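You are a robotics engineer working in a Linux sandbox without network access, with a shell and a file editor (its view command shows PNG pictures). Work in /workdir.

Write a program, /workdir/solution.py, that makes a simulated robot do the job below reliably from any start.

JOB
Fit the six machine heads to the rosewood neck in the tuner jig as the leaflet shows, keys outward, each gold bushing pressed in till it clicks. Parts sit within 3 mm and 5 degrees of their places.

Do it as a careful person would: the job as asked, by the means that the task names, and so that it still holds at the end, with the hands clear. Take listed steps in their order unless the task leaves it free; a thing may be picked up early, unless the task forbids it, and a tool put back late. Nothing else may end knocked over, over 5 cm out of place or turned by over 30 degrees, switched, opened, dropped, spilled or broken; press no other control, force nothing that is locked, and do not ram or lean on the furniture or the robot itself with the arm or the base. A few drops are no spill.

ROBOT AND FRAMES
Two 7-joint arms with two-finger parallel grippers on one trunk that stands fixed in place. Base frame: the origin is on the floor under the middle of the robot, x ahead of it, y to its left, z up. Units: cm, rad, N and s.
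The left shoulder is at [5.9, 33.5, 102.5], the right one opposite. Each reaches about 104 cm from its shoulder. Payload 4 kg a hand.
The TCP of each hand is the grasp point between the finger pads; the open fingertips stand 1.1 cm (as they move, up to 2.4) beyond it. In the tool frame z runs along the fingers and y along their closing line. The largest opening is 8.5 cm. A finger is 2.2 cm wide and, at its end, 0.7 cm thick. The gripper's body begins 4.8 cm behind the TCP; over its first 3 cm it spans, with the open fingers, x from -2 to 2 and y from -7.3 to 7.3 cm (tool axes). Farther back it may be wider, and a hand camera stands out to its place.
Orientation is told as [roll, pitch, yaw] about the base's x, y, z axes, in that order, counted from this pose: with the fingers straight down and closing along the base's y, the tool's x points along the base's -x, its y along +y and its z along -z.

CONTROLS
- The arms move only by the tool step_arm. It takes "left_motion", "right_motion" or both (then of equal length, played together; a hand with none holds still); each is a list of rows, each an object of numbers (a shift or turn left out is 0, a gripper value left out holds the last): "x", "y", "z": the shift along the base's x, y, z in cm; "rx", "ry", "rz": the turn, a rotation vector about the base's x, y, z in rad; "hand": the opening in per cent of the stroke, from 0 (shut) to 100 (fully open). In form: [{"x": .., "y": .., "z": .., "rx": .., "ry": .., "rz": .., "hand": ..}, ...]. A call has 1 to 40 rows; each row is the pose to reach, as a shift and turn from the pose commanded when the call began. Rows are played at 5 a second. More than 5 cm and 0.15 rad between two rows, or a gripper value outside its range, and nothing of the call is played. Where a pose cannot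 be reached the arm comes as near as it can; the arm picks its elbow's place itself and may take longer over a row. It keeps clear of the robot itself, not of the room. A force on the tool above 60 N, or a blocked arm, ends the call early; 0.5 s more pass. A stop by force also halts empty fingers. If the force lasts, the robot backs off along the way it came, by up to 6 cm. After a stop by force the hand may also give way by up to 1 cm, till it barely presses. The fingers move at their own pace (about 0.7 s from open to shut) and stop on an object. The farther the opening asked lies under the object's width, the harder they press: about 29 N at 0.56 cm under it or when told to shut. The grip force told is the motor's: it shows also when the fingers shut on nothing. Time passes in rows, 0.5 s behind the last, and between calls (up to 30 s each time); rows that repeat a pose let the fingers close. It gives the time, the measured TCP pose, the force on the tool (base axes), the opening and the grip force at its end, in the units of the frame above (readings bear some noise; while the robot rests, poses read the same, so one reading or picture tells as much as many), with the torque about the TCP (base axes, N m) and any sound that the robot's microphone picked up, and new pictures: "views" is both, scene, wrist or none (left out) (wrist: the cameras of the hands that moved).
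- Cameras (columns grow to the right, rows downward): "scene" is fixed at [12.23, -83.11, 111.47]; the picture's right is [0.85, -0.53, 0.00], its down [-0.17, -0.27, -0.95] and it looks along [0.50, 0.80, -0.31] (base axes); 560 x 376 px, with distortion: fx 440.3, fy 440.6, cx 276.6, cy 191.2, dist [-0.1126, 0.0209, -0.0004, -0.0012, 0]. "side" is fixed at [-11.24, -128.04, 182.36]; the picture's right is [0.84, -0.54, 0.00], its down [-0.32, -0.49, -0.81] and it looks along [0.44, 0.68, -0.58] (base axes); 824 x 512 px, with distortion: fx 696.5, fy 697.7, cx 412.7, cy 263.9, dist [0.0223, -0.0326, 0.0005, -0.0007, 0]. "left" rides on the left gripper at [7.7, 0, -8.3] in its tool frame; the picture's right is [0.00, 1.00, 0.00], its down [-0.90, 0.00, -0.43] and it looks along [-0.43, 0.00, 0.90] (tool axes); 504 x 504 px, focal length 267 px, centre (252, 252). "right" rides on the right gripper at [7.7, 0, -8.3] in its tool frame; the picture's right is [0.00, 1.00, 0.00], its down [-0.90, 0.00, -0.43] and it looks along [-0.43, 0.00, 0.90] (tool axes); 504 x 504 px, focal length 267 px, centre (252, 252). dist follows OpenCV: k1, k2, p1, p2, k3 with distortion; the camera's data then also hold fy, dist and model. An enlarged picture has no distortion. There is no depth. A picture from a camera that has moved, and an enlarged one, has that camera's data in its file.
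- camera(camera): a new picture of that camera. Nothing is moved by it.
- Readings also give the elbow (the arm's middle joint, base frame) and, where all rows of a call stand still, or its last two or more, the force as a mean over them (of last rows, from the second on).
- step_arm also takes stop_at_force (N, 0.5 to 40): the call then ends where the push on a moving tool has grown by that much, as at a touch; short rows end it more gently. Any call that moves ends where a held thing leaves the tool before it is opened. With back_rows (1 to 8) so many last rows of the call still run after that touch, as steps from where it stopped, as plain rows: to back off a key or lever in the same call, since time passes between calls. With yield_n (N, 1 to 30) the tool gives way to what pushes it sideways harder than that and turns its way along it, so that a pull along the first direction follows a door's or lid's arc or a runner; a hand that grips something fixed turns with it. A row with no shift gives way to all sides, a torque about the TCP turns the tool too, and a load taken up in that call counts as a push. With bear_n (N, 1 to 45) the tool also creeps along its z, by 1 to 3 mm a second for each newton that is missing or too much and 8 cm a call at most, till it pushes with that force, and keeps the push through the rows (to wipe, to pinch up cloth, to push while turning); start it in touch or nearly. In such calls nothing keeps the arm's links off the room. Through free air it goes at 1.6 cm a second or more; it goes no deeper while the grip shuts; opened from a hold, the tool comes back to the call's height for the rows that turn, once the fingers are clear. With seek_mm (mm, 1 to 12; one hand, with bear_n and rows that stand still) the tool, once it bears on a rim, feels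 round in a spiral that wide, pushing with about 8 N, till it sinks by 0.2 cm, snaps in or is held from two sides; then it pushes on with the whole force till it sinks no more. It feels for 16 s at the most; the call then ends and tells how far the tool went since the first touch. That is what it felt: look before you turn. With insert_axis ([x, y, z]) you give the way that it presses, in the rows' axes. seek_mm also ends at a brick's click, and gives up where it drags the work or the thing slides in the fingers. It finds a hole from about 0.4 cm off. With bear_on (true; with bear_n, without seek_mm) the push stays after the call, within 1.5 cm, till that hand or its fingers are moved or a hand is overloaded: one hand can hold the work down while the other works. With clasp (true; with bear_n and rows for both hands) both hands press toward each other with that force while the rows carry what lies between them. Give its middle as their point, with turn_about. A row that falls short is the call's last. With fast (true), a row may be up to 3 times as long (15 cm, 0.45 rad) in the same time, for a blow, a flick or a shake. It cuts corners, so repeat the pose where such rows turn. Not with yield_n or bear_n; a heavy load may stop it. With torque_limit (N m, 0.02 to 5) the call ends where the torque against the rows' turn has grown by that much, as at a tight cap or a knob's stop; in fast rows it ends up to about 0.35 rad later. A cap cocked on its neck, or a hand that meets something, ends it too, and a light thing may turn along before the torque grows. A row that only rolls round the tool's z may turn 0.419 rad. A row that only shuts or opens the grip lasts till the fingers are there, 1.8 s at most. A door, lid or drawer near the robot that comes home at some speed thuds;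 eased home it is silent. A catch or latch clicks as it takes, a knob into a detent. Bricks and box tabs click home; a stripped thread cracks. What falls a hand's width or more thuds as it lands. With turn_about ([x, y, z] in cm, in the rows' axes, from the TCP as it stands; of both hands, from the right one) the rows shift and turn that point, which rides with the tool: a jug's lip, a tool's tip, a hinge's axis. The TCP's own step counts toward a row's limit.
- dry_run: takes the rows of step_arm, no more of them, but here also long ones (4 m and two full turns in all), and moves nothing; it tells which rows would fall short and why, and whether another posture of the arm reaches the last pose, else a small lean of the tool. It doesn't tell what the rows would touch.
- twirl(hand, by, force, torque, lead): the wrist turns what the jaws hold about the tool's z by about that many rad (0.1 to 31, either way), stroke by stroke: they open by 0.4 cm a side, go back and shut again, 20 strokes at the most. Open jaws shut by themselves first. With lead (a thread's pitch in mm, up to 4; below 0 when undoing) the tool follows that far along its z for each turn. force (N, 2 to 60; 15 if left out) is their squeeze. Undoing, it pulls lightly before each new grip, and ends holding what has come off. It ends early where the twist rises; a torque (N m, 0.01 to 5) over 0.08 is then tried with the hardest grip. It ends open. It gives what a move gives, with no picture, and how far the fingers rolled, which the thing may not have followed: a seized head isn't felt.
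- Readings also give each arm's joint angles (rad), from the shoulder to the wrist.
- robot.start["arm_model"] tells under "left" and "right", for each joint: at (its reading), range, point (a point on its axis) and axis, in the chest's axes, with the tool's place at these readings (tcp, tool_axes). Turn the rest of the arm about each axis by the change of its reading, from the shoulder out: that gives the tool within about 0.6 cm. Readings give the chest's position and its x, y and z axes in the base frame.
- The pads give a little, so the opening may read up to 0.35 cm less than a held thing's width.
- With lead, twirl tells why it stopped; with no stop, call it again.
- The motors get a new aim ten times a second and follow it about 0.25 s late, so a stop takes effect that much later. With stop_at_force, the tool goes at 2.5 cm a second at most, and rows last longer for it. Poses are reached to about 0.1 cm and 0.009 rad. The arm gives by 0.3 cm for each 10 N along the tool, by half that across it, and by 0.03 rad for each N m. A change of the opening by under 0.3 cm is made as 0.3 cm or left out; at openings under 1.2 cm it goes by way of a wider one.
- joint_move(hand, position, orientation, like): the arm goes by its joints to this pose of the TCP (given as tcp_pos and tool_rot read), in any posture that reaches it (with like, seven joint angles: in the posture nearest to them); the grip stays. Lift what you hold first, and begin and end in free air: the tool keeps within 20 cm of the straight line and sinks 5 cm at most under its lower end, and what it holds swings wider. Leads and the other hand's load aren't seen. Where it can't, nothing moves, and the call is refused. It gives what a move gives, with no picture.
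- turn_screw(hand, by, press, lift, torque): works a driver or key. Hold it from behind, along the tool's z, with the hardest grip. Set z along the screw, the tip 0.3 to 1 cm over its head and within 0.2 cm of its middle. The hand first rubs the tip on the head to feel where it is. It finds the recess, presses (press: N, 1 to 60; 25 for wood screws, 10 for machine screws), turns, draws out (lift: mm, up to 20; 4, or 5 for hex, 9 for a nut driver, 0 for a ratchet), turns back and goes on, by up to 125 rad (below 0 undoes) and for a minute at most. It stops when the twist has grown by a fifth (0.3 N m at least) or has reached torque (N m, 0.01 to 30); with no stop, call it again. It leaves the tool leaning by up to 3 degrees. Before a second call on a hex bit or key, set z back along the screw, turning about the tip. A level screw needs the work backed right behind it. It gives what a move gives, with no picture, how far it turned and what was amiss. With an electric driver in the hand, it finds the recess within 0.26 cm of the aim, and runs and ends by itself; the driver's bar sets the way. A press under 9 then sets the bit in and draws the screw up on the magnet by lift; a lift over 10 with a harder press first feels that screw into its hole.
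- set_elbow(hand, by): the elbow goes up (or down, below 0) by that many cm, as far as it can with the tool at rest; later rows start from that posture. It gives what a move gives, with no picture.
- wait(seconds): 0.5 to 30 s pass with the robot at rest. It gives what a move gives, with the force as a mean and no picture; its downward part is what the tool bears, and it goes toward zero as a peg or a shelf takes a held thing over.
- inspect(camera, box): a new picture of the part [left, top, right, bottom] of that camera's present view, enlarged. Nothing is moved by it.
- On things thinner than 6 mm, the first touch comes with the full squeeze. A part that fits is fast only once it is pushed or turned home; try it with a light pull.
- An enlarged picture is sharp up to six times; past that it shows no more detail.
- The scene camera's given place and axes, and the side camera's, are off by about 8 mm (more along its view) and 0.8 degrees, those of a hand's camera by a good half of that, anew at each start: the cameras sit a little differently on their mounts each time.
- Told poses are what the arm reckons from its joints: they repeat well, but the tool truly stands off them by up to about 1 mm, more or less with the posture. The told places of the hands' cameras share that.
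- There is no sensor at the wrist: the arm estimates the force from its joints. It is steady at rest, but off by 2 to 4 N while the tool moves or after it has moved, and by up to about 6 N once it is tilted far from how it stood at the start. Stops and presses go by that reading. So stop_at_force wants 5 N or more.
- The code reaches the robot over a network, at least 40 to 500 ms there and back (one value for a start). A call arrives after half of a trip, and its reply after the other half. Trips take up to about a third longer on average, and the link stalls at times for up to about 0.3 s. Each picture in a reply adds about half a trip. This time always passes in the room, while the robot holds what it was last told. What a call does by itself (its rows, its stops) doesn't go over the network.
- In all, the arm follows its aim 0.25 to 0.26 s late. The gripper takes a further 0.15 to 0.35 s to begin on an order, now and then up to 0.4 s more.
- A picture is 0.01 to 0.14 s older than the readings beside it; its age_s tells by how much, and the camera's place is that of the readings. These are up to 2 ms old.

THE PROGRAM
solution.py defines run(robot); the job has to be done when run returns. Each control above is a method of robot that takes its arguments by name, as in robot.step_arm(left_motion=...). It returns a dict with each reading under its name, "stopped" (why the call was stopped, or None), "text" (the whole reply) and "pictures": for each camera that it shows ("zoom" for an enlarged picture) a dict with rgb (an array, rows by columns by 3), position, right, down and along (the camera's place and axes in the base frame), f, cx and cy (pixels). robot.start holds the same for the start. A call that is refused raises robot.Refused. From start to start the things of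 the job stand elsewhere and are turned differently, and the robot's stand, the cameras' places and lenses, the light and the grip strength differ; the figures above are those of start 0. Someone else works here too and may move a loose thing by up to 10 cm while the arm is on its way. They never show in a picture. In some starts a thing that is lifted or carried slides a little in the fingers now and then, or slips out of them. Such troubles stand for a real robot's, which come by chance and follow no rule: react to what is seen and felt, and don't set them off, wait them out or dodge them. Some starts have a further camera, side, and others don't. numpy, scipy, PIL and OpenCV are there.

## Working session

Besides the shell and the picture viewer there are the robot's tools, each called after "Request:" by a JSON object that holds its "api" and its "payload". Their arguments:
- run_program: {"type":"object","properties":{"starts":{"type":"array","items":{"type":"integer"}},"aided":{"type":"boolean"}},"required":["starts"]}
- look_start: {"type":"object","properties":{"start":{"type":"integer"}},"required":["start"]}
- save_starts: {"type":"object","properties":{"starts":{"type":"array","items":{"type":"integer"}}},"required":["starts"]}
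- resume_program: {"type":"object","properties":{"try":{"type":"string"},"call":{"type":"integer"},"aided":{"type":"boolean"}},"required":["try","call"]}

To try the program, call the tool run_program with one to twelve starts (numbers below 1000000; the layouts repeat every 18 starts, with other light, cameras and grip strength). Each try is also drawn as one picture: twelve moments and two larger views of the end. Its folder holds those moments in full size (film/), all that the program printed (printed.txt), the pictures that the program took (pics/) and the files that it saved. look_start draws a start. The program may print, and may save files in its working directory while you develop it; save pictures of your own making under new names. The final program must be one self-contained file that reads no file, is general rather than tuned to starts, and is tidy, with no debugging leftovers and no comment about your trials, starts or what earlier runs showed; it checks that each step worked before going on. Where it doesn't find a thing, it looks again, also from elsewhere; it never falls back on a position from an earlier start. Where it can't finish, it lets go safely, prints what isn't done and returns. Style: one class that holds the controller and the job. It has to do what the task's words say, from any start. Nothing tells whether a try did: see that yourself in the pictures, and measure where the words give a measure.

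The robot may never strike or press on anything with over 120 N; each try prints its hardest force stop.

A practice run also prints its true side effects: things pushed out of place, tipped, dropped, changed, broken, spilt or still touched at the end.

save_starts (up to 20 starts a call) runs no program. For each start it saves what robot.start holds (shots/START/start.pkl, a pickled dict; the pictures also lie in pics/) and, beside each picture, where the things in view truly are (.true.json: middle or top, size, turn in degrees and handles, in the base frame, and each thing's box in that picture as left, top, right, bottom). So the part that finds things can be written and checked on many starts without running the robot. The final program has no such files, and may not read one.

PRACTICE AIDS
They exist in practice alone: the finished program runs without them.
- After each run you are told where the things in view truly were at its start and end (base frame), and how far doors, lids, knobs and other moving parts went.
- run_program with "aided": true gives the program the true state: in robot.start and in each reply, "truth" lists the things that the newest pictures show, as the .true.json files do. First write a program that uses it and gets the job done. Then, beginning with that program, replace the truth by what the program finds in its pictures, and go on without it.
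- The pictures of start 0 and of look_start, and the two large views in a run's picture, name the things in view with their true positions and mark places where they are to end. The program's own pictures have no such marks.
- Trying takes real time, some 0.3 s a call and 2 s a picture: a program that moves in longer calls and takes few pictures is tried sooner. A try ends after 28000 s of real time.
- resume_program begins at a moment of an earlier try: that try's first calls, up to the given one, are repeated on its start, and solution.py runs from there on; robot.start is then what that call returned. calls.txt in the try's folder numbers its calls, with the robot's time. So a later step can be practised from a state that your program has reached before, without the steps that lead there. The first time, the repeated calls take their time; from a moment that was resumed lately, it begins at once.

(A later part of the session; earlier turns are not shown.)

View /tmp/m_scene_0.png

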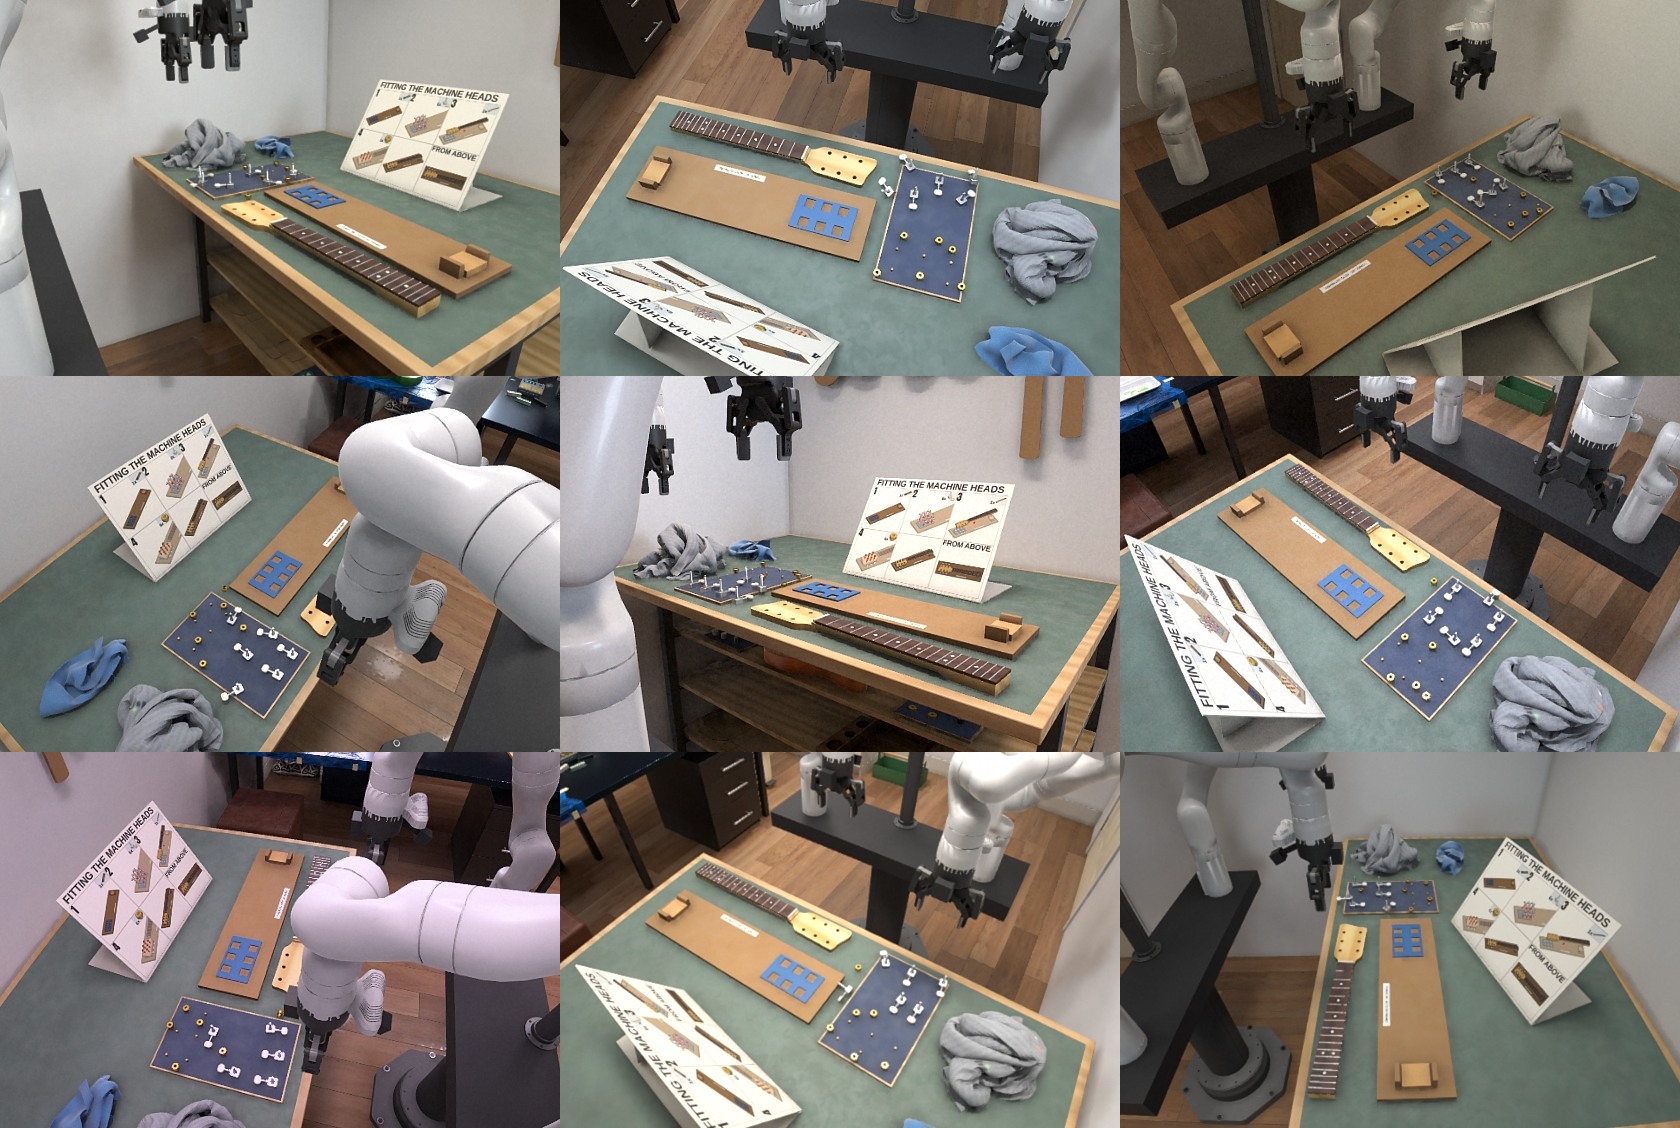

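View /tmp/m_left_0.png

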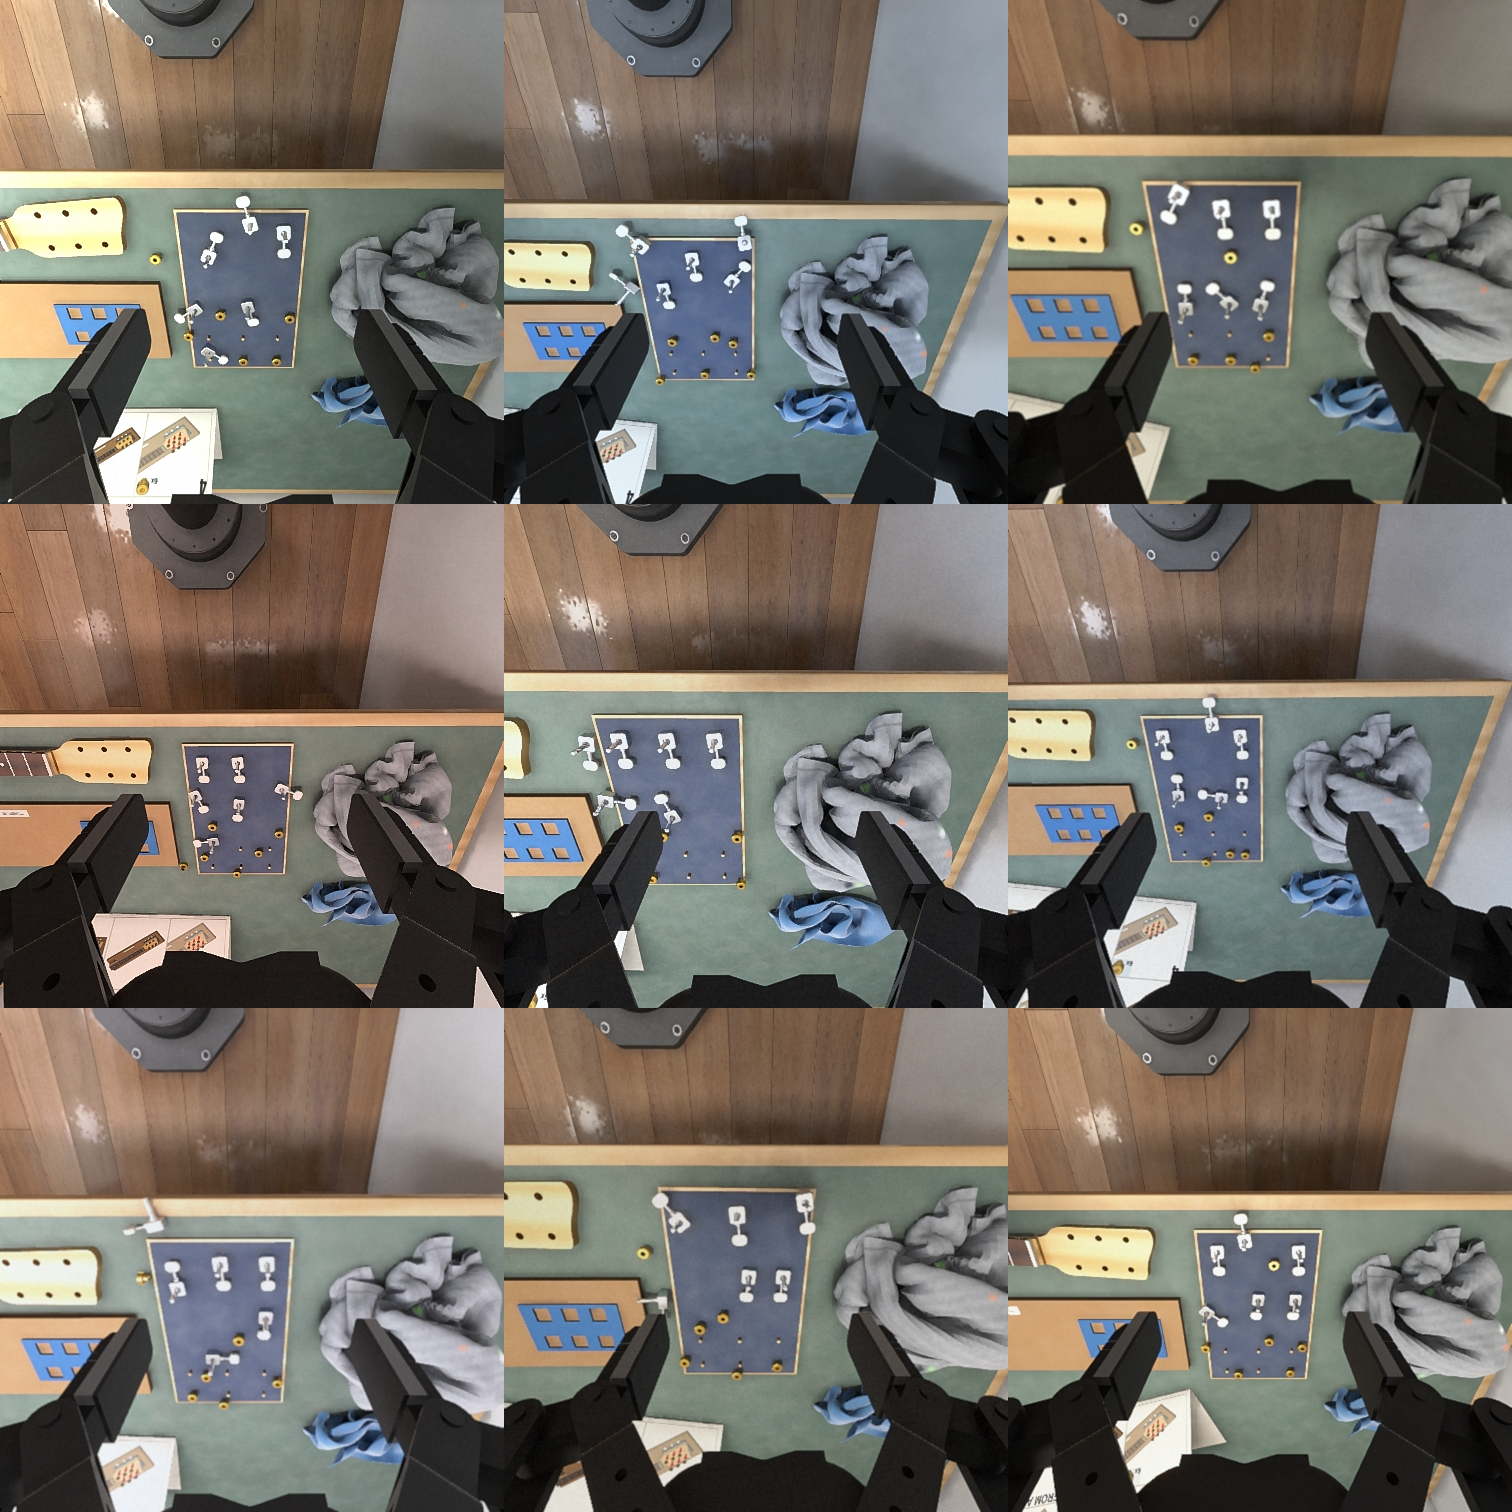

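View /tmp/m_right_0.png

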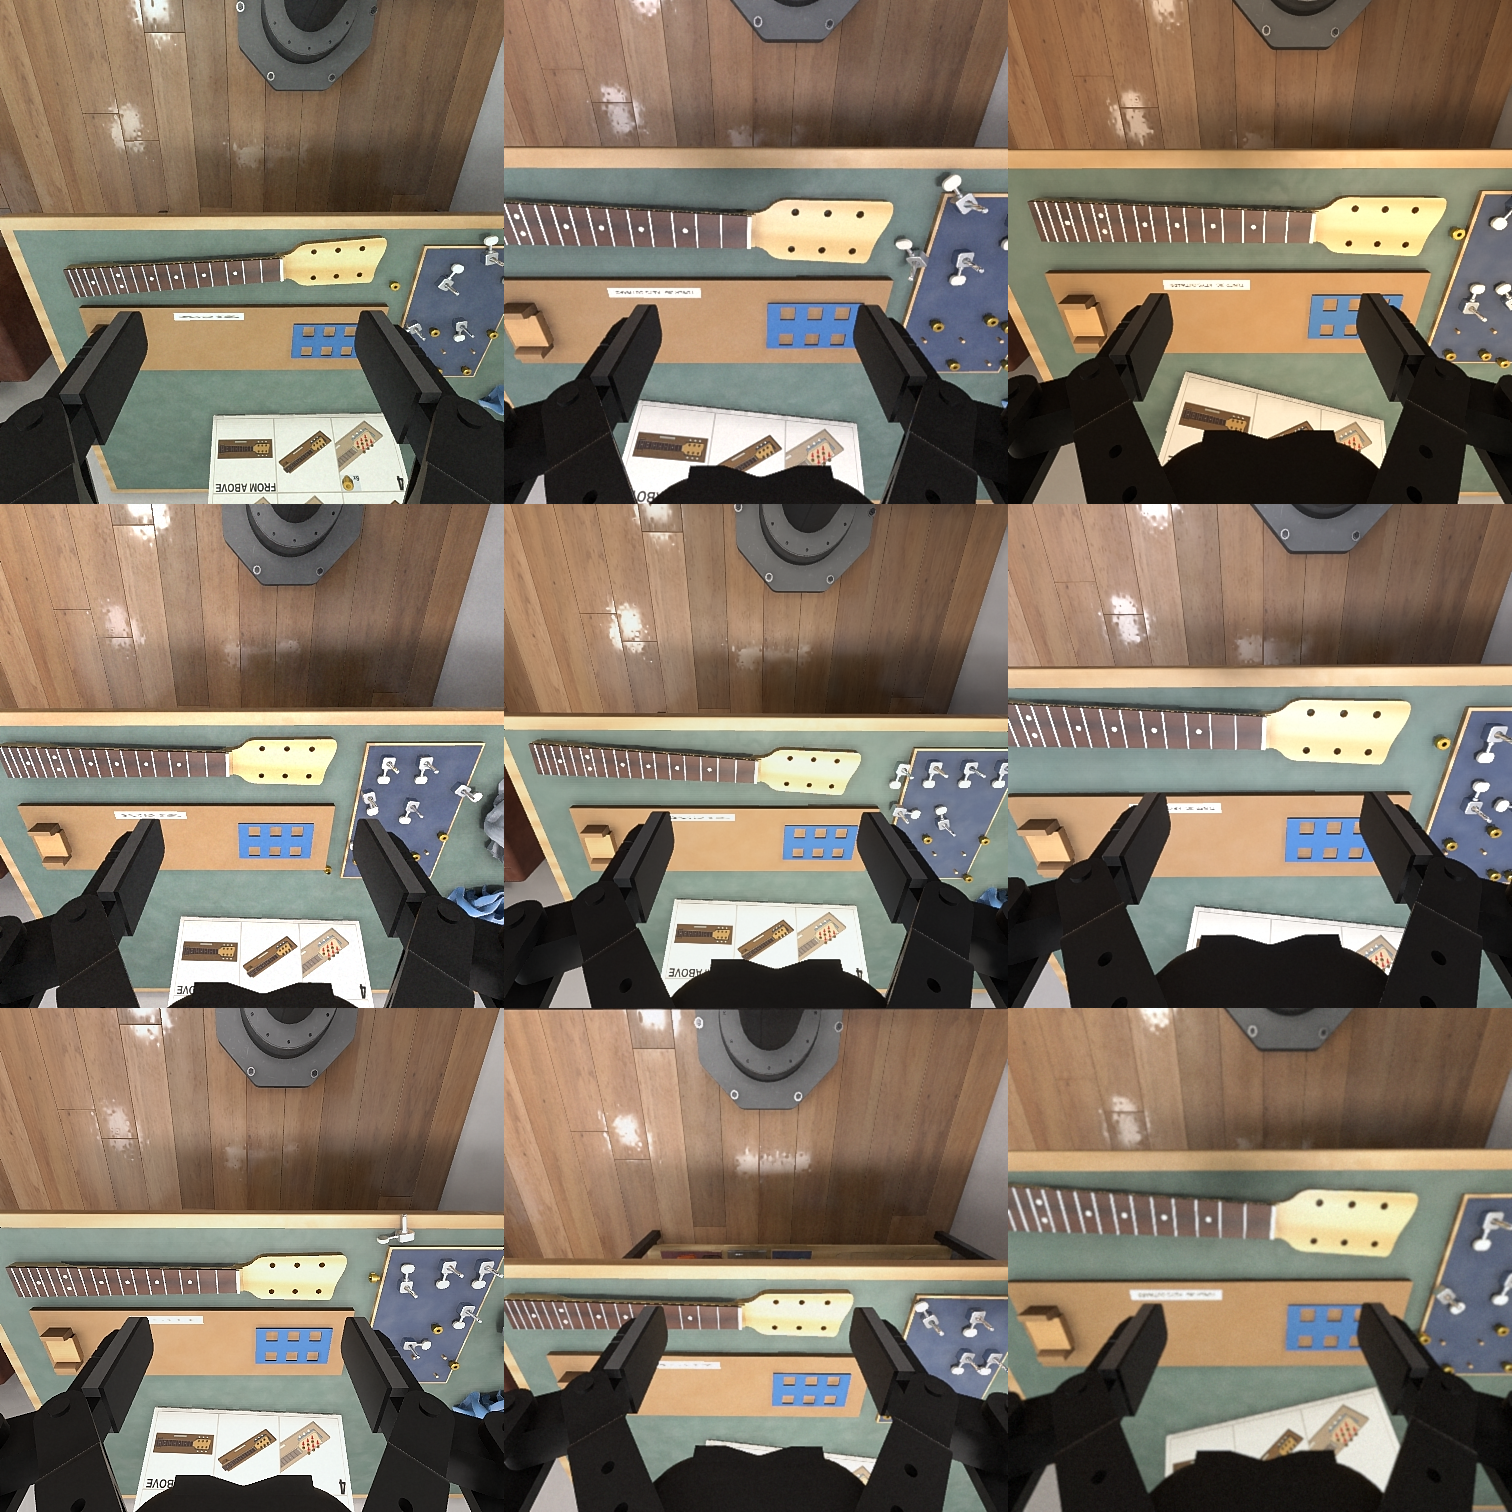

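```bash
cd /workdir; cat > /tmp/a.py <<'E'
import pickle,json,glob,numpy as np
for i in range(18):
    s=pickle.load(open(f'shots/{i}/start.pkl','rb'))
    seen={}
    for f in glob.glob(f'shots/{i}/pics/*.true.json'):
        for t in json.load(open(f))['things']:
            seen[(t['name'],tuple(t['centre']))]=t
    print('==',i,list(s['pictures']),s['left_tcp_pos'],s['right_tcp_pos'],s['chest position'])
    for h in ['left','right']:
        p=s['pictures'][h]; print('  cam',h,np.round(p['position']-s[h+'_tcp_pos'],2),p['along'],p['f'],p['rgb'].shape)
    for k in sorted(seen):
        t=seen[k]
        if 'size' in t: print('  ',t['name'],t['centre'],t['size'] if t['name'] not in('machine head','gold bushing') or t['tilt'] else '',t['yaw'],t['tilt'],t['foot_top_z'],{a:b for a,b in t.items() if a not in('name','centre','size','yaw','tilt','foot_top_z','box')} or '')
E
python3 /tmp/a.py
```

```text
== 0 ['scene', 'right', 'left', 'side'] [49.65, 22.12, 103.44] [42.28, -18.18, 108.45] [0.0, 0.01, 102.45]
  cam left [-7.59 -0.13  8.35] [ 0.4304 -0.001  -0.9026] 266.8 (504, 504, 3)
  cam right [-7.8   0.06  8.35] [ 0.4307 -0.001  -0.9025] 266.8 (504, 504, 3)
   gold bushing [60.7, 7.5, 74.7]  -134.0 0 [74.0, 75.4] 
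   gold bushing [70.6, 16.9, 75.6]  -67.0 0 [74.9, 76.3] 
   gold bushing [71.2, 28.3, 75.6]  -130.0 0 [74.9, 76.3] 
   gold bushing [75.1, 11.2, 75.6]  -66.0 0 [74.9, 76.3] 
   gold bushing [81.0, 20.5, 75.6]  180.0 0 [74.9, 76.3] 
   gold bushing [81.0, 26.5, 75.6]  180.0 0 [74.9, 76.3] 
   machine head [53.4, 21.4, 76.9]  107.0 0 [74.9, 79.0] 
   machine head [57.5, 26.6, 76.9]  -86.0 0 [74.9, 79.0] 
   machine head [58.4, 16.3, 76.9]  66.0 0 [74.9, 79.0] 
   machine head [70.3, 11.6, 76.9]  -146.0 0 [74.9, 79.0] 
   machine head [70.3, 21.8, 76.9]  -75.0 0 [74.9, 79.0] 
   machine head [79.7, 15.5, 76.9]  -38.0 0 [74.9, 79.0] 
   rosewood neck [57.3, -22.6, 75.3] [54.1, 8.4, 2.6] -86.0 0 [74.0, 76.6] 
   tuner board [68.5, 20.5, 74.9] [19.0, 31.0, 1.8] -90.0 0 [74.0, 75.8] 
   tuner jig [73.0, -21.5, 76.0] [57.5, 16.0, 3.9] -90.0 0 [74.0, 77.9] 
== 1 ['scene', 'right', 'left', 'side'] [45.65, 29.43, 104.1] [53.03, -11.91, 98.81] [-0.01, -0.01, 102.48]
  cam left [-7.56  0.14  8.36] [ 4.291e-01  7.000e-04 -9.032e-01] 266.8 (504, 504, 3)
  cam right [-7.74 -0.13  8.36] [ 0.43    0.0014 -0.9029] 266.8 (504, 504, 3)
   gold bushing [71.7, 23.0, 75.6]  -171.0 0 [74.9, 76.3] 
   gold bushing [72.7, 15.3, 75.6]  -20.0 0 [74.9, 76.3] 
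   gold bushing [73.1, 26.2, 75.6]  100.0 0 [74.9, 76.3] 
   gold bushing [81.0, 20.5, 75.6]  180.0 0 [74.9, 76.3] 
   gold bushing [81.0, 29.4, 75.6]  91.0 0 [74.9, 76.3] 
   gold bushing [82.8, 11.6, 75.6]  36.0 0 [74.9, 76.3] 
   machine head [51.5, 28.2, 76.5] [2.0, 5.2, 4.1] 99.0 24 [73.5, 79.4] 
   machine head [52.9, 11.9, 76.9]  134.0 0 [74.9, 79.0] 
   machine head [57.5, 20.6, 76.9]  -86.0 0 [74.9, 79.0] 
   machine head [58.8, 27.3, 76.9]  51.0 0 [74.9, 79.0] 
   machine head [61.5, 8.0, 76.1] [2.0, 5.2, 4.1] 135.0 46 [73.9, 78.2] 
   machine head [62.9, 15.5, 76.9]  -84.0 0 [74.9, 79.0] 
   rosewood neck [57.2, -22.3, 75.3] [54.1, 8.4, 2.6] -92.0 0 [74.0, 76.6] 
   tuner board [68.5, 20.5, 74.9] [19.0, 31.0, 1.8] -90.0 0 [74.0, 75.8] 
   tuner jig [73.0, -21.5, 76.0] [57.5, 16.0, 3.9] -90.0 0 [74.0, 77.9] 
== 2 ['scene', 'right', 'left', 'side'] [54.81, 30.46, 99.19] [52.79, -12.94, 101.01] [0.01, 0.0, 102.47]
  cam left [-7.76  0.01  8.37] [ 4.307e-01  3.000e-04 -9.025e-01] 266.8 (504, 504, 3)
  cam right [-7.59  0.    8.34] [ 0.4312 -0.0016 -0.9023] 266.8 (504, 504, 3)
   gold bushing [58.9, 14.4, 74.7]  81.0 0 [74.0, 75.4] 
   gold bushing [62.5, 26.3, 75.6]  -124.0 0 [74.9, 76.3] 
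   gold bushing [76.0, 31.5, 75.6]  180.0 0 [74.9, 76.3] 
   gold bushing [81.0, 19.5, 75.6]  180.0 0 [74.9, 76.3] 
   gold bushing [81.0, 25.5, 75.6]  180.0 0 [74.9, 76.3] 
   gold bushing [82.8, 29.4, 75.6]  97.0 0 [74.9, 76.3] 
   machine head [55.6, 19.8, 76.9]  -121.0 0 [74.9, 79.0] 
   machine head [57.5, 25.6, 76.9]  -86.0 0 [74.9, 79.0] 
   machine head [57.5, 31.6, 76.9]  -86.0 0 [74.9, 79.0] 
   machine head [68.8, 24.8, 76.9]  133.0 0 [74.9, 79.0] 
   machine head [68.8, 30.6, 76.9]  73.0 0 [74.9, 79.0] 
   machine head [69.3, 19.5, 76.9]  87.0 0 [74.9, 79.0] 
   rosewood neck [57.3, -15.8, 75.3] [54.1, 8.4, 2.6] -91.0 0 [74.0, 76.6] 
   tuner board [68.5, 25.5, 74.9] [19.0, 31.0, 1.8] -90.0 0 [74.0, 75.8] 
   tuner jig [73.0, -16.5, 76.0] [57.5, 16.0, 3.9] -90.0 0 [74.0, 77.9] 
== 3 ['scene', 'right', 'left', 'side'] [42.37, 17.86, 108.27] [44.43, -12.07, 106.55] [-0.03, -0.02, 102.49]
  cam left [-7.87  0.08  8.35] [ 0.4298 -0.0012 -0.9029] 266.8 (504, 504, 3)
  cam right [-7.57  0.01  8.38] [ 0.4307 -0.001  -0.9025] 266.8 (504, 504, 3)
   gold bushing [69.8, 10.3, 75.6]  -44.0 0 [74.9, 76.3] 
   gold bushing [71.6, 23.1, 75.6]  31.0 0 [74.9, 76.3] 
   gold bushing [76.6, 19.2, 75.6]  -93.0 0 [74.9, 76.3] 
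   gold bushing [77.8, 8.1, 75.6]  -73.0 0 [74.9, 76.3] 
   gold bushing [81.8, 3.0, 74.7] [1.6, 1.6, 1.4] -42.0 180 [74.0, 75.4] 
   gold bushing [82.5, 14.6, 75.6]  -77.0 0 [74.9, 76.3] 
   machine head [57.5, 9.5, 76.9]  -90.0 0 [74.9, 79.0] 
   machine head [57.5, 15.6, 76.9]  -86.0 0 [74.9, 79.0] 
   machine head [61.9, 24.5, 76.9]  -25.0 0 [74.9, 79.0] 
   machine head [64.1, 8.2, 76.9]  -69.0 0 [74.9, 79.0] 
   machine head [66.0, 15.3, 76.9]  -96.0 0 [74.9, 79.0] 
   machine head [73.8, 8.7, 76.9]  -170.0 0 [74.9, 79.0] 
   rosewood neck [56.0, -26.1, 75.3] [54.1, 8.4, 2.6] -91.0 0 [74.0, 76.6] 
   tuner board [68.5, 15.5, 74.9] [19.0, 31.0, 1.8] -90.0 0 [74.0, 75.8] 
   tuner jig [73.0, -26.5, 76.0] [57.5, 16.0, 3.9] -90.0 0 [74.0, 77.9] 
== 4 ['scene', 'right', 'left', 'side'] [50.79, 31.73, 99.31] [43.31, -15.46, 107.26] [0.0, -0.02, 102.48]
  cam left [-7.59  0.1   8.33] [ 4.319e-01  8.000e-04 -9.019e-01] 266.8 (504, 504, 3)
  cam right [-7.72 -0.1   8.36] [ 4.303e-01 -3.000e-04 -9.027e-01] 266.8 (504, 504, 3)
   gold bushing [71.8, 17.6, 75.6]  69.0 0 [74.9, 76.3] 
   gold bushing [72.1, 28.9, 75.6]  -2.0 0 [74.9, 76.3] 
   gold bushing [72.4, 10.2, 74.7]  159.0 0 [74.0, 75.4] 
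   gold bushing [78.8, 11.2, 75.6]  3.0 0 [74.9, 76.3] 
   gold bushing [81.0, 14.5, 75.6]  -180.0 0 [74.9, 76.3] 
   gold bushing [82.5, 29.3, 75.6]  49.0 0 [74.9, 76.3] 
   machine head [57.5, 14.5, 76.9]  -90.0 0 [74.9, 79.0] 
   machine head [57.5, 20.6, 76.9]  -86.0 0 [74.9, 79.0] 
   machine head [57.5, 26.6, 76.9]  -86.0 0 [74.9, 79.0] 
   machine head [58.3, 9.5, 76.0]  -99.0 0 [74.0, 78.1] 
   machine head [65.5, 12.0, 76.9]  -11.0 0 [74.9, 79.0] 
   machine head [66.6, 19.0, 76.9]  113.0 0 [74.9, 79.0] 
   rosewood neck [56.2, -25.3, 75.3] [54.1, 8.4, 2.6] -94.0 0 [74.0, 76.6] 
   tuner board [68.5, 20.5, 74.9] [19.0, 31.0, 1.8] -90.0 0 [74.0, 75.8] 
   tuner jig [73.0, -21.5, 76.0] [57.5, 16.0, 3.9] -90.0 0 [74.0, 77.9] 
== 5 ['scene', 'right', 'left', 'side'] [48.39, 24.57, 106.53] [50.98, -18.88, 98.07] [-0.01, 0.01, 102.49]
  cam left [-7.6  -0.1   8.34] [ 4.291e-01 -6.000e-04 -9.033e-01] 266.8 (504, 504, 3)
  cam right [-7.82  0.06  8.37] [ 4.305e-01  7.000e-04 -9.026e-01] 266.8 (504, 504, 3)
   gold bushing [57.3, 4.3, 74.7]  -103.0 0 [74.0, 75.4] 
   gold bushing [71.3, 15.6, 75.6]  -147.0 0 [74.9, 76.3] 
   gold bushing [73.8, 9.9, 75.6]  24.0 0 [74.9, 76.3] 
   gold bushing [80.4, 19.0, 75.6]  -8.0 0 [74.9, 76.3] 
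   gold bushing [80.7, 21.9, 75.6]  180.0 0 [74.9, 76.3] 
   gold bushing [82.6, 14.0, 75.6]  83.0 0 [74.9, 76.3] 
   machine head [52.2, 17.6, 76.9]  94.0 0 [74.9, 79.0] 
   machine head [57.2, 9.9, 76.9]  -90.0 0 [74.9, 79.0] 
   machine head [57.2, 22.0, 76.9]  -86.0 0 [74.9, 79.0] 
   machine head [65.2, 10.8, 76.9]  88.0 0 [74.9, 79.0] 
   machine head [65.7, 21.8, 76.9]  -93.0 0 [74.9, 79.0] 
   machine head [66.9, 16.7, 76.9]  171.0 0 [74.9, 79.0] 
   rosewood neck [54.9, -28.2, 75.3] [54.1, 8.4, 2.6] -92.0 0 [74.0, 76.6] 
   tuner board [68.2, 15.9, 74.9] [19.0, 31.0, 1.8] -90.0 0 [74.0, 75.8] 
   tuner jig [73.0, -26.5, 76.0] [57.5, 16.0, 3.9] -90.0 0 [74.0, 77.9] 
== 6 ['scene', 'right', 'left', 'side'] [48.5, 24.53, 99.05] [44.54, -11.31, 105.59] [-0.0, -0.0, 102.48]
  cam left [-7.67  0.18  8.33] [ 0.4302 -0.     -0.9027] 266.8 (504, 504, 3)
  cam right [-7.66 -0.09  8.37] [ 0.4276  0.     -0.904 ] 266.8 (504, 504, 3)
   gold bushing [58.7, 9.7, 74.7] [1.6, 1.6, 1.4] 0.0 90 [73.7, 75.8] 
   gold bushing [68.7, 22.6, 75.6]  -153.0 0 [74.9, 76.3] 
   gold bushing [76.3, 17.2, 75.6]  -14.0 0 [74.9, 76.3] 
   gold bushing [77.7, 28.7, 75.6]  19.0 0 [74.9, 76.3] 
   gold bushing [81.0, 14.5, 75.6]  180.0 0 [74.9, 76.3] 
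   gold bushing [83.0, 19.7, 75.6]  164.0 0 [74.9, 76.3] 
   machine head [50.0, 10.9, 75.0] [2.0, 5.2, 4.1] 60.0 90 [74.0, 76.0] 
   machine head [57.5, 20.6, 76.9]  -86.0 0 [74.9, 79.0] 
   machine head [57.5, 26.6, 76.9]  -86.0 0 [74.9, 79.0] 
   machine head [58.2, 14.4, 76.9]  97.0 0 [74.9, 79.0] 
   machine head [66.0, 26.4, 76.9]  -93.0 0 [74.9, 79.0] 
   machine head [72.5, 19.9, 76.9]  -3.0 0 [74.9, 79.0] 
   rosewood neck [58.6, -22.8, 75.3] [54.1, 8.4, 2.6] -90.0 0 [74.0, 76.6] 
   tuner board [68.5, 20.5, 74.9] [19.0, 31.0, 1.8] -90.0 0 [74.0, 75.8] 
   tuner jig [73.0, -21.5, 76.0] [57.5, 16.0, 3.9] -90.0 0 [74.0, 77.9] 
== 7 ['scene', 'right', 'left', 'side'] [55.04, 33.41, 98.4] [37.5, -3.06, 101.27] [0.0, 0.0, 102.49]
  cam left [-7.82 -0.02  8.36] [ 4.309e-01 -8.000e-04 -9.024e-01] 266.8 (504, 504, 3)
  cam right [-7.58  0.08  8.34] [ 4.312e-01 -9.000e-04 -9.023e-01] 266.8 (504, 504, 3)
   gold bushing [61.0, 18.8, 74.7]  142.0 0 [74.0, 75.4] 
   gold bushing [70.9, 28.8, 75.6]  145.0 0 [74.9, 76.3] 
   gold bushing [73.0, 25.2, 75.6]  61.0 0 [74.9, 76.3] 
   gold bushing [79.6, 22.3, 75.6]  120.0 0 [74.9, 76.3] 
   gold bushing [80.7, 37.0, 75.6]  179.0 0 [74.9, 76.3] 
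   gold bushing [82.5, 30.4, 75.6]  -129.0 0 [74.9, 76.3] 
   machine head [55.4, 23.3, 76.9]  127.0 0 [74.9, 79.0] 
   machine head [55.6, 39.5, 76.9]  -79.0 0 [74.9, 79.0] 
   machine head [57.1, 31.3, 76.9]  -86.0 0 [74.9, 79.0] 
   machine head [65.6, 32.4, 76.9]  -96.0 0 [74.9, 79.0] 
   machine head [65.7, 37.0, 76.9]  -94.0 0 [74.9, 79.0] 
   machine head [69.7, 18.8, 75.4] [2.0, 5.2, 4.1] -94.0 78 [74.0, 76.8] 
   rosewood neck [55.8, -15.4, 75.3] [54.1, 8.4, 2.6] -91.0 0 [74.0, 76.6] 
   tuner board [68.2, 31.1, 74.9] [19.0, 31.0, 1.8] -91.0 0 [74.0, 75.8] 
   tuner jig [73.0, -11.5, 76.0] [57.5, 16.0, 3.9] -90.0 0 [74.0, 77.9] 
== 8 ['scene', 'right', 'left', 'side'] [48.08, 25.43, 103.4] [53.52, -9.19, 99.32] [-0.01, 0.01, 102.48]
  cam left [-7.61 -0.15  8.34] [ 4.322e-01 -8.000e-04 -9.017e-01] 266.8 (504, 504, 3)
  cam right [-7.78  0.09  8.35] [ 0.4332 -0.0013 -0.9013] 266.8 (504, 504, 3)
   gold bushing [58.2, 27.9, 75.6]  164.0 0 [74.9, 76.3] 
   gold bushing [73.3, 27.4, 75.6]  -17.0 0 [74.9, 76.3] 
   gold bushing [74.7, 33.3, 75.6]  -168.0 0 [74.9, 76.3] 
   gold bushing [74.9, 16.1, 75.6]  159.0 0 [74.9, 76.3] 
   gold bushing [81.0, 31.5, 75.6]  -180.0 0 [74.9, 76.3] 
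   gold bushing [81.5, 21.7, 75.6]  174.0 0 [74.9, 76.3] 
   machine head [52.8, 23.4, 76.9]  99.0 0 [74.9, 79.0] 
   machine head [57.5, 19.5, 76.9]  -90.0 0 [74.9, 79.0] 
   machine head [57.5, 31.6, 76.9]  -86.0 0 [74.9, 79.0] 
   machine head [66.0, 25.3, 76.9]  -96.0 0 [74.9, 79.0] 
   machine head [66.0, 31.4, 76.9]  -93.0 0 [74.9, 79.0] 
   machine head [68.0, 18.1, 76.9]  -42.0 0 [74.9, 79.0] 
   rosewood neck [55.5, -17.2, 75.3] [54.1, 8.4, 2.6] -93.0 0 [74.0, 76.6] 
   tuner board [68.5, 25.5, 74.9] [19.0, 31.0, 1.8] -90.0 0 [74.0, 75.8] 
   tuner jig [73.0, -16.5, 76.0] [57.5, 16.0, 3.9] -90.0 0 [74.0, 77.9] 
== 9 ['scene', 'right', 'left', 'side'] [49.04, 23.49, 106.07] [43.94, -13.19, 104.34] [0.01, -0.0, 102.49]
  cam left [-7.78  0.14  8.35] [ 4.305e-01 -9.000e-04 -9.026e-01] 266.8 (504, 504, 3)
  cam right [-7.54 -0.04  8.37] [ 4.278e-01 -1.000e-04 -9.039e-01] 266.8 (504, 504, 3)
   gold bushing [62.5, 29.4, 75.6]  -140.0 0 [74.9, 76.3] 
   gold bushing [64.1, 9.5, 74.7] [1.6, 1.6, 1.4] 158.0 180 [74.0, 75.4] 
   gold bushing [70.6, 10.6, 74.7]  -67.0 0 [74.0, 75.4] 
   gold bushing [71.9, 20.3, 75.6]  145.0 0 [74.9, 76.3] 
   gold bushing [80.5, 16.2, 75.6]  -179.0 0 [74.9, 76.3] 
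   gold bushing [81.3, 25.5, 75.6]  76.0 0 [74.9, 76.3] 
   machine head [56.3, 16.8, 76.9]  -123.0 0 [74.9, 79.0] 
   machine head [56.7, 27.8, 76.9]  -84.0 0 [74.9, 79.0] 
   machine head [56.8, 21.8, 76.9]  -84.0 0 [74.9, 79.0] 
   machine head [63.5, 17.3, 76.9]  75.0 0 [74.9, 79.0] 
   machine head [67.6, 28.0, 76.9]  -37.0 0 [74.9, 79.0] 
   machine head [76.8, 21.4, 76.9]  19.0 0 [74.9, 79.0] 
   rosewood neck [56.0, -21.8, 75.3] [54.1, 8.4, 2.6] -86.0 0 [74.0, 76.6] 
   tuner board [67.8, 21.9, 74.9] [19.0, 31.0, 1.8] -89.0 0 [74.0, 75.8] 
   tuner jig [73.0, -21.5, 76.0] [57.5, 16.0, 3.9] -90.0 0 [74.0, 77.9] 
== 10 ['scene', 'right', 'left', 'side'] [49.1, 39.13, 101.58] [45.67, -5.43, 98.25] [-0.0, -0.01, 102.49]
  cam left [-7.85  0.04  8.34] [ 0.4329  0.0015 -0.9014] 266.8 (504, 504, 3)
  cam right [-7.6   0.01  8.34] [ 4.333e-01 -1.000e-04 -9.012e-01] 266.8 (504, 504, 3)
   gold bushing [61.2, 23.3, 74.7]  77.0 0 [74.0, 75.4] 
   gold bushing [63.9, 36.5, 75.6]  21.0 0 [74.9, 76.3] 
   gold bushing [71.0, 39.3, 75.6]  64.0 0 [74.9, 76.3] 
   gold bushing [74.5, 43.2, 75.6]  -136.0 0 [74.9, 76.3] 
   gold bushing [79.9, 33.2, 75.6]  8.0 0 [74.9, 76.3] 
   gold bushing [83.0, 37.0, 75.6]  164.0 0 [74.9, 76.3] 
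   machine head [57.5, 29.5, 76.9]  -90.0 0 [74.9, 79.0] 
   machine head [57.5, 35.6, 76.9]  -86.0 0 [74.9, 79.0] 
   machine head [57.5, 41.6, 76.9]  -86.0 0 [74.9, 79.0] 
   machine head [66.0, 29.4, 76.9]  -92.0 0 [74.9, 79.0] 
   machine head [71.3, 28.8, 76.9]  -169.0 0 [74.9, 79.0] 
   machine head [72.9, 35.5, 76.9]  -83.0 0 [74.9, 79.0] 
   rosewood neck [57.1, -6.7, 75.3] [54.1, 8.4, 2.6] -86.0 0 [74.0, 76.6] 
   tuner board [68.5, 35.5, 74.9] [19.0, 31.0, 1.8] -90.0 0 [74.0, 75.8] 
   tuner jig [73.0, -6.5, 76.0] [57.5, 16.0, 3.9] -90.0 0 [74.0, 77.9] 
== 11 ['scene', 'right', 'left', 'side'] [49.72, 39.85, 99.1] [45.54, -5.93, 99.67] [-0.01, 0.01, 102.48]
  cam left [-7.79 -0.06  8.35] [ 4.309e-01  6.000e-04 -9.024e-01] 266.8 (504, 504, 3)
  cam right [-7.6   0.08  8.37] [ 4.292e-01  2.000e-04 -9.032e-01] 266.8 (504, 504, 3)
   gold bushing [58.0, 18.8, 74.7]  77.0 0 [74.0, 75.4] 
   gold bushing [62.6, 31.8, 75.6]  -59.0 0 [74.9, 76.3] 
   gold bushing [75.1, 28.3, 75.6]  -30.0 0 [74.9, 76.3] 
   gold bushing [76.8, 39.2, 75.6]  -72.0 0 [74.9, 76.3] 
   gold bushing [81.0, 24.5, 75.6]  180.0 0 [74.9, 76.3] 
   gold bushing [81.0, 36.5, 75.6]  180.0 0 [74.9, 76.3] 
   machine head [57.5, 24.5, 76.9]  -90.0 0 [74.9, 79.0] 
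   machine head [57.5, 30.6, 76.9]  -86.0 0 [74.9, 79.0] 
   machine head [57.5, 36.6, 76.9]  -86.0 0 [74.9, 79.0] 
   machine head [66.0, 36.4, 76.9]  -93.0 0 [74.9, 79.0] 
   machine head [67.7, 21.0, 76.9]  -115.0 0 [74.9, 79.0] 
   machine head [69.7, 27.9, 76.9]  106.0 0 [74.9, 79.0] 
   rosewood neck [56.0, -15.7, 75.3] [54.1, 8.4, 2.6] -89.0 0 [74.0, 76.6] 
   tuner board [68.5, 30.5, 74.9] [19.0, 31.0, 1.8] -90.0 0 [74.0, 75.8] 
   tuner jig [73.0, -11.5, 76.0] [57.5, 16.0, 3.9] -90.0 0 [74.0, 77.9] 
== 12 ['scene', 'right', 'left', 'side'] [48.75, 32.04, 98.92] [52.97, -12.09, 101.98] [-0.0, 0.01, 102.46]
  cam left [-7.68  0.18  8.37] [ 0.4288 -0.0012 -0.9034] 266.8 (504, 504, 3)
  cam right [-7.67 -0.09  8.37] [ 0.4299  0.0017 -0.9028] 266.8 (504, 504, 3)
   gold bushing [60.1, 13.8, 74.7]  132.0 0 [74.0, 75.4] 
   gold bushing [66.8, 18.3, 75.6]  80.0 0 [74.9, 76.3] 
   gold bushing [71.7, 25.2, 75.6]  11.0 0 [74.9, 76.3] 
   gold bushing [79.9, 21.5, 75.6]  94.0 0 [74.9, 76.3] 
   gold bushing [81.0, 25.5, 75.6]  180.0 0 [74.9, 76.3] 
   gold bushing [81.0, 31.5, 75.6]  180.0 0 [74.9, 76.3] 
   machine head [53.3, 16.7, 76.9]  142.0 0 [74.9, 79.0] 
   machine head [56.3, 23.8, 76.9]  -131.0 0 [74.9, 79.0] 
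   machine head [57.5, 31.6, 76.9]  -86.0 0 [74.9, 79.0] 
   machine head [65.3, 25.7, 76.9]  145.0 0 [74.9, 79.0] 
   machine head [68.9, 31.9, 76.9]  -114.0 0 [74.9, 79.0] 
   machine head [71.5, 19.8, 76.9]  31.0 0 [74.9, 79.0] 
   rosewood neck [56.5, -16.9, 75.3] [54.1, 8.4, 2.6] -89.0 0 [74.0, 76.6] 
   tuner board [68.5, 25.5, 74.9] [19.0, 31.0, 1.8] -90.0 0 [74.0, 75.8] 
   tuner jig [73.0, -16.5, 76.0] [57.5, 16.0, 3.9] -90.0 0 [74.0, 77.9] 
== 13 ['scene', 'right', 'left', 'side'] [49.07, 23.4, 102.1] [50.3, -20.5, 98.42] [-0.0, -0.02, 102.46]
  cam left [-7.52 -0.08  8.35] [ 4.308e-01 -2.000e-04 -9.025e-01] 266.8 (504, 504, 3)
  cam right [-7.82 -0.02  8.38] [ 4.289e-01 -4.000e-04 -9.034e-01] 266.8 (504, 504, 3)
   gold bushing [64.3, 19.3, 75.6]  159.0 0 [74.9, 76.3] 
   gold bushing [70.9, 18.6, 75.6]  -31.0 0 [74.9, 76.3] 
   gold bushing [74.8, 13.8, 75.6]  -34.0 0 [74.9, 76.3] 
   gold bushing [79.6, 23.2, 75.6]  115.0 0 [74.9, 76.3] 
   gold bushing [81.0, 9.5, 75.6]  -180.0 0 [74.9, 76.3] 
   gold bushing [82.4, 19.9, 75.6]  -171.0 0 [74.9, 76.3] 
   machine head [53.5, 14.8, 76.9]  48.0 0 [74.9, 79.0] 
   machine head [55.7, 21.8, 76.9]  123.0 0 [74.9, 79.0] 
   machine head [57.5, 9.5, 76.9]  -90.0 0 [74.9, 79.0] 
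   machine head [62.9, 10.2, 76.9]  -167.0 0 [74.9, 79.0] 
   machine head [66.0, 15.3, 76.9]  -96.0 0 [74.9, 79.0] 
   machine head [70.8, 7.5, 76.9]  89.0 0 [74.9, 79.0] 
   rosewood neck [54.4, -25.5, 75.3] [54.1, 8.4, 2.6] -89.0 0 [74.0, 76.6] 
   tuner board [68.5, 15.5, 74.9] [19.0, 31.0, 1.8] -90.0 0 [74.0, 75.8] 
   tuner jig [73.0, -26.5, 76.0] [57.5, 16.0, 3.9] -90.0 0 [74.0, 77.9] 
== 14 ['scene', 'right', 'left', 'side'] [49.07, 23.32, 104.83] [50.79, -19.34, 100.95] [-0.0, 0.0, 102.48]
  cam left [-7.73  0.13  8.34] [ 4.288e-01 -8.000e-04 -9.034e-01] 266.8 (504, 504, 3)
  cam right [-7.62 -0.08  8.33] [ 0.4288 -0.0013 -0.9034] 266.8 (504, 504, 3)
   gold bushing [63.3, 23.6, 75.6]  -63.0 0 [74.9, 76.3] 
   gold bushing [76.0, 26.5, 75.6]  180.0 0 [74.9, 76.3] 
   gold bushing [76.7, 23.1, 75.6]  23.0 0 [74.9, 76.3] 
   gold bushing [80.9, 23.2, 75.6]  150.0 0 [74.9, 76.3] 
   gold bushing [81.0, 26.5, 75.6]  -180.0 0 [74.9, 76.3] 
   gold bushing [82.3, 12.8, 75.6]  -52.0 0 [74.9, 76.3] 
   machine head [54.8, 26.6, 76.9]  -3.0 0 [74.9, 79.0] 
   machine head [57.5, 14.5, 76.9]  -90.0 0 [74.9, 79.0] 
   machine head [57.5, 20.6, 76.9]  -86.0 0 [74.9, 79.0] 
   machine head [60.0, 9.0, 76.0]  -95.0 0 [74.0, 78.1] 
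   machine head [68.5, 17.7, 76.9]  -53.0 0 [74.9, 79.0] 
   machine head [70.2, 26.7, 76.9]  -134.0 0 [74.9, 79.0] 
   rosewood neck [55.5, -21.5, 75.3] [54.1, 8.4, 2.6] -92.0 0 [74.0, 76.6] 
   tuner board [68.5, 20.5, 74.9] [19.0, 31.0, 1.8] -90.0 0 [74.0, 75.8] 
   tuner jig [73.0, -21.5, 76.0] [57.5, 16.0, 3.9] -90.0 0 [74.0, 77.9] 
== 15 ['scene', 'right', 'left', 'side'] [45.69, 29.42, 106.48] [51.9, -15.99, 98.95] [-0.02, -0.0, 102.48]
  cam left [-7.55 -0.06  8.35] [ 4.324e-01 -5.000e-04 -9.017e-01] 266.8 (504, 504, 3)
  cam right [-7.78  0.01  8.36] [ 4.316e-01  3.000e-04 -9.020e-01] 266.8 (504, 504, 3)
   gold bushing [65.6, 14.0, 75.6]  -22.0 0 [74.9, 76.3] 
   gold bushing [71.8, 22.8, 75.6]  71.0 0 [74.9, 76.3] 
   gold bushing [73.2, 12.6, 75.6]  168.0 0 [74.9, 76.3] 
   gold bushing [79.7, 19.4, 75.6]  -139.0 0 [74.9, 76.3] 
   gold bushing [81.0, 14.5, 75.6]  180.0 0 [74.9, 76.3] 
   gold bushing [81.0, 26.5, 75.6]  180.0 0 [74.9, 76.3] 
   machine head [54.8, 21.3, 76.9]  165.0 0 [74.9, 79.0] 
   machine head [56.9, 9.3, 76.3] [2.0, 5.2, 4.1] 24.0 6 [74.0, 78.6] 
   machine head [57.0, 29.6, 76.9]  29.0 0 [74.9, 79.0] 
   machine head [57.5, 14.5, 76.9]  -90.0 0 [74.9, 79.0] 
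   machine head [66.0, 26.4, 76.9]  -93.0 0 [74.9, 79.0] 
   machine head [72.3, 17.5, 76.9]  -44.0 0 [74.9, 79.0] 
   rosewood neck [58.0, -25.4, 75.3] [54.1, 8.4, 2.6] -91.0 0 [74.0, 76.6] 
   tuner board [68.5, 20.5, 74.9] [19.0, 31.0, 1.8] -90.0 0 [74.0, 75.8] 
   tuner jig [73.0, -21.5, 76.0] [57.5, 16.0, 3.9] -90.0 0 [74.0, 77.9] 
== 16 ['scene', 'right', 'left', 'side'] [48.74, 39.46, 101.12] [45.41, -7.31, 103.29] [-0.0, -0.01, 102.48]
  cam left [-7.68  0.16  8.34] [ 4.307e-01  7.000e-04 -9.025e-01] 266.8 (504, 504, 3)
  cam right [-7.65 -0.14  8.35] [ 4.312e-01  8.000e-04 -9.023e-01] 266.8 (504, 504, 3)
   gold bushing [64.7, 20.2, 74.7]  115.0 0 [74.0, 75.4] 
   gold bushing [65.6, 36.3, 75.6]  62.0 0 [74.9, 76.3] 
   gold bushing [74.5, 34.1, 75.6]  -46.0 0 [74.9, 76.3] 
   gold bushing [81.0, 30.5, 75.6]  180.0 0 [74.9, 76.3] 
   gold bushing [81.6, 38.1, 75.6]  98.0 0 [74.9, 76.3] 
   gold bushing [82.5, 24.5, 75.6]  -100.0 0 [74.9, 76.3] 
   machine head [57.5, 24.5, 76.9]  -90.0 0 [74.9, 79.0] 
   machine head [57.5, 30.6, 76.9]  -86.0 0 [74.9, 79.0] 
   machine head [57.5, 36.6, 76.9]  -86.0 0 [74.9, 79.0] 
   machine head [58.1, 20.1, 76.3] [2.0, 5.2, 4.1] -64.0 7 [74.0, 78.7] 
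   machine head [64.1, 30.4, 76.9]  40.0 0 [74.9, 79.0] 
   machine head [71.4, 22.3, 76.9]  177.0 0 [74.9, 79.0] 
   rosewood neck [51.9, -14.9, 75.3] [54.1, 8.4, 2.6] -92.0 0 [74.0, 76.6] 
   tuner board [68.5, 30.5, 74.9] [19.0, 31.0, 1.8] -90.0 0 [74.0, 75.8] 
   tuner jig [73.0, -11.5, 76.0] [57.5, 16.0, 3.9] -90.0 0 [74.0, 77.9] 
== 17 ['scene', 'right', 'left', 'side'] [50.15, 20.99, 105.14] [48.8, -23.9, 104.55] [-0.0, 0.01, 102.46]
  cam left [-7.68 -0.14  8.34] [ 0.4293 -0.0014 -0.9031] 266.8 (504, 504, 3)
  cam right [-7.75  0.13  8.35] [ 0.4291 -0.0021 -0.9032] 266.8 (504, 504, 3)
   gold bushing [58.7, 4.7, 74.7]  -124.0 0 [74.0, 75.4] 
   gold bushing [71.3, 7.6, 75.6]  -136.0 0 [74.9, 76.3] 
   gold bushing [75.3, 24.2, 75.6]  -3.0 0 [74.9, 76.3] 
   gold bushing [76.0, 17.5, 75.6]  -139.0 0 [74.9, 76.3] 
   gold bushing [81.0, 21.5, 75.6]  180.0 0 [74.9, 76.3] 
   gold bushing [81.8, 13.5, 75.6]  76.0 0 [74.9, 76.3] 
   machine head [53.0, 6.4, 76.9]  91.0 0 [74.9, 79.0] 
   machine head [57.5, 21.6, 76.9]  -86.0 0 [74.9, 79.0] 
   machine head [58.5, 11.1, 76.9]  -102.0 0 [74.9, 79.0] 
   machine head [64.2, 23.6, 76.9]  -44.0 0 [74.9, 79.0] 
   machine head [64.6, 6.8, 76.9]  -88.0 0 [74.9, 79.0] 
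   machine head [65.8, 15.0, 76.9]  -127.0 0 [74.9, 79.0] 
   rosewood neck [54.0, -30.5, 75.3] [54.1, 8.4, 2.6] -90.0 0 [74.0, 76.6] 
   tuner board [68.5, 15.5, 74.9] [19.0, 31.0, 1.8] -90.0 0 [74.0, 75.8] 
   tuner jig [73.0, -26.5, 76.0] [57.5, 16.0, 3.9] -90.0 0 [74.0, 77.9] 
```

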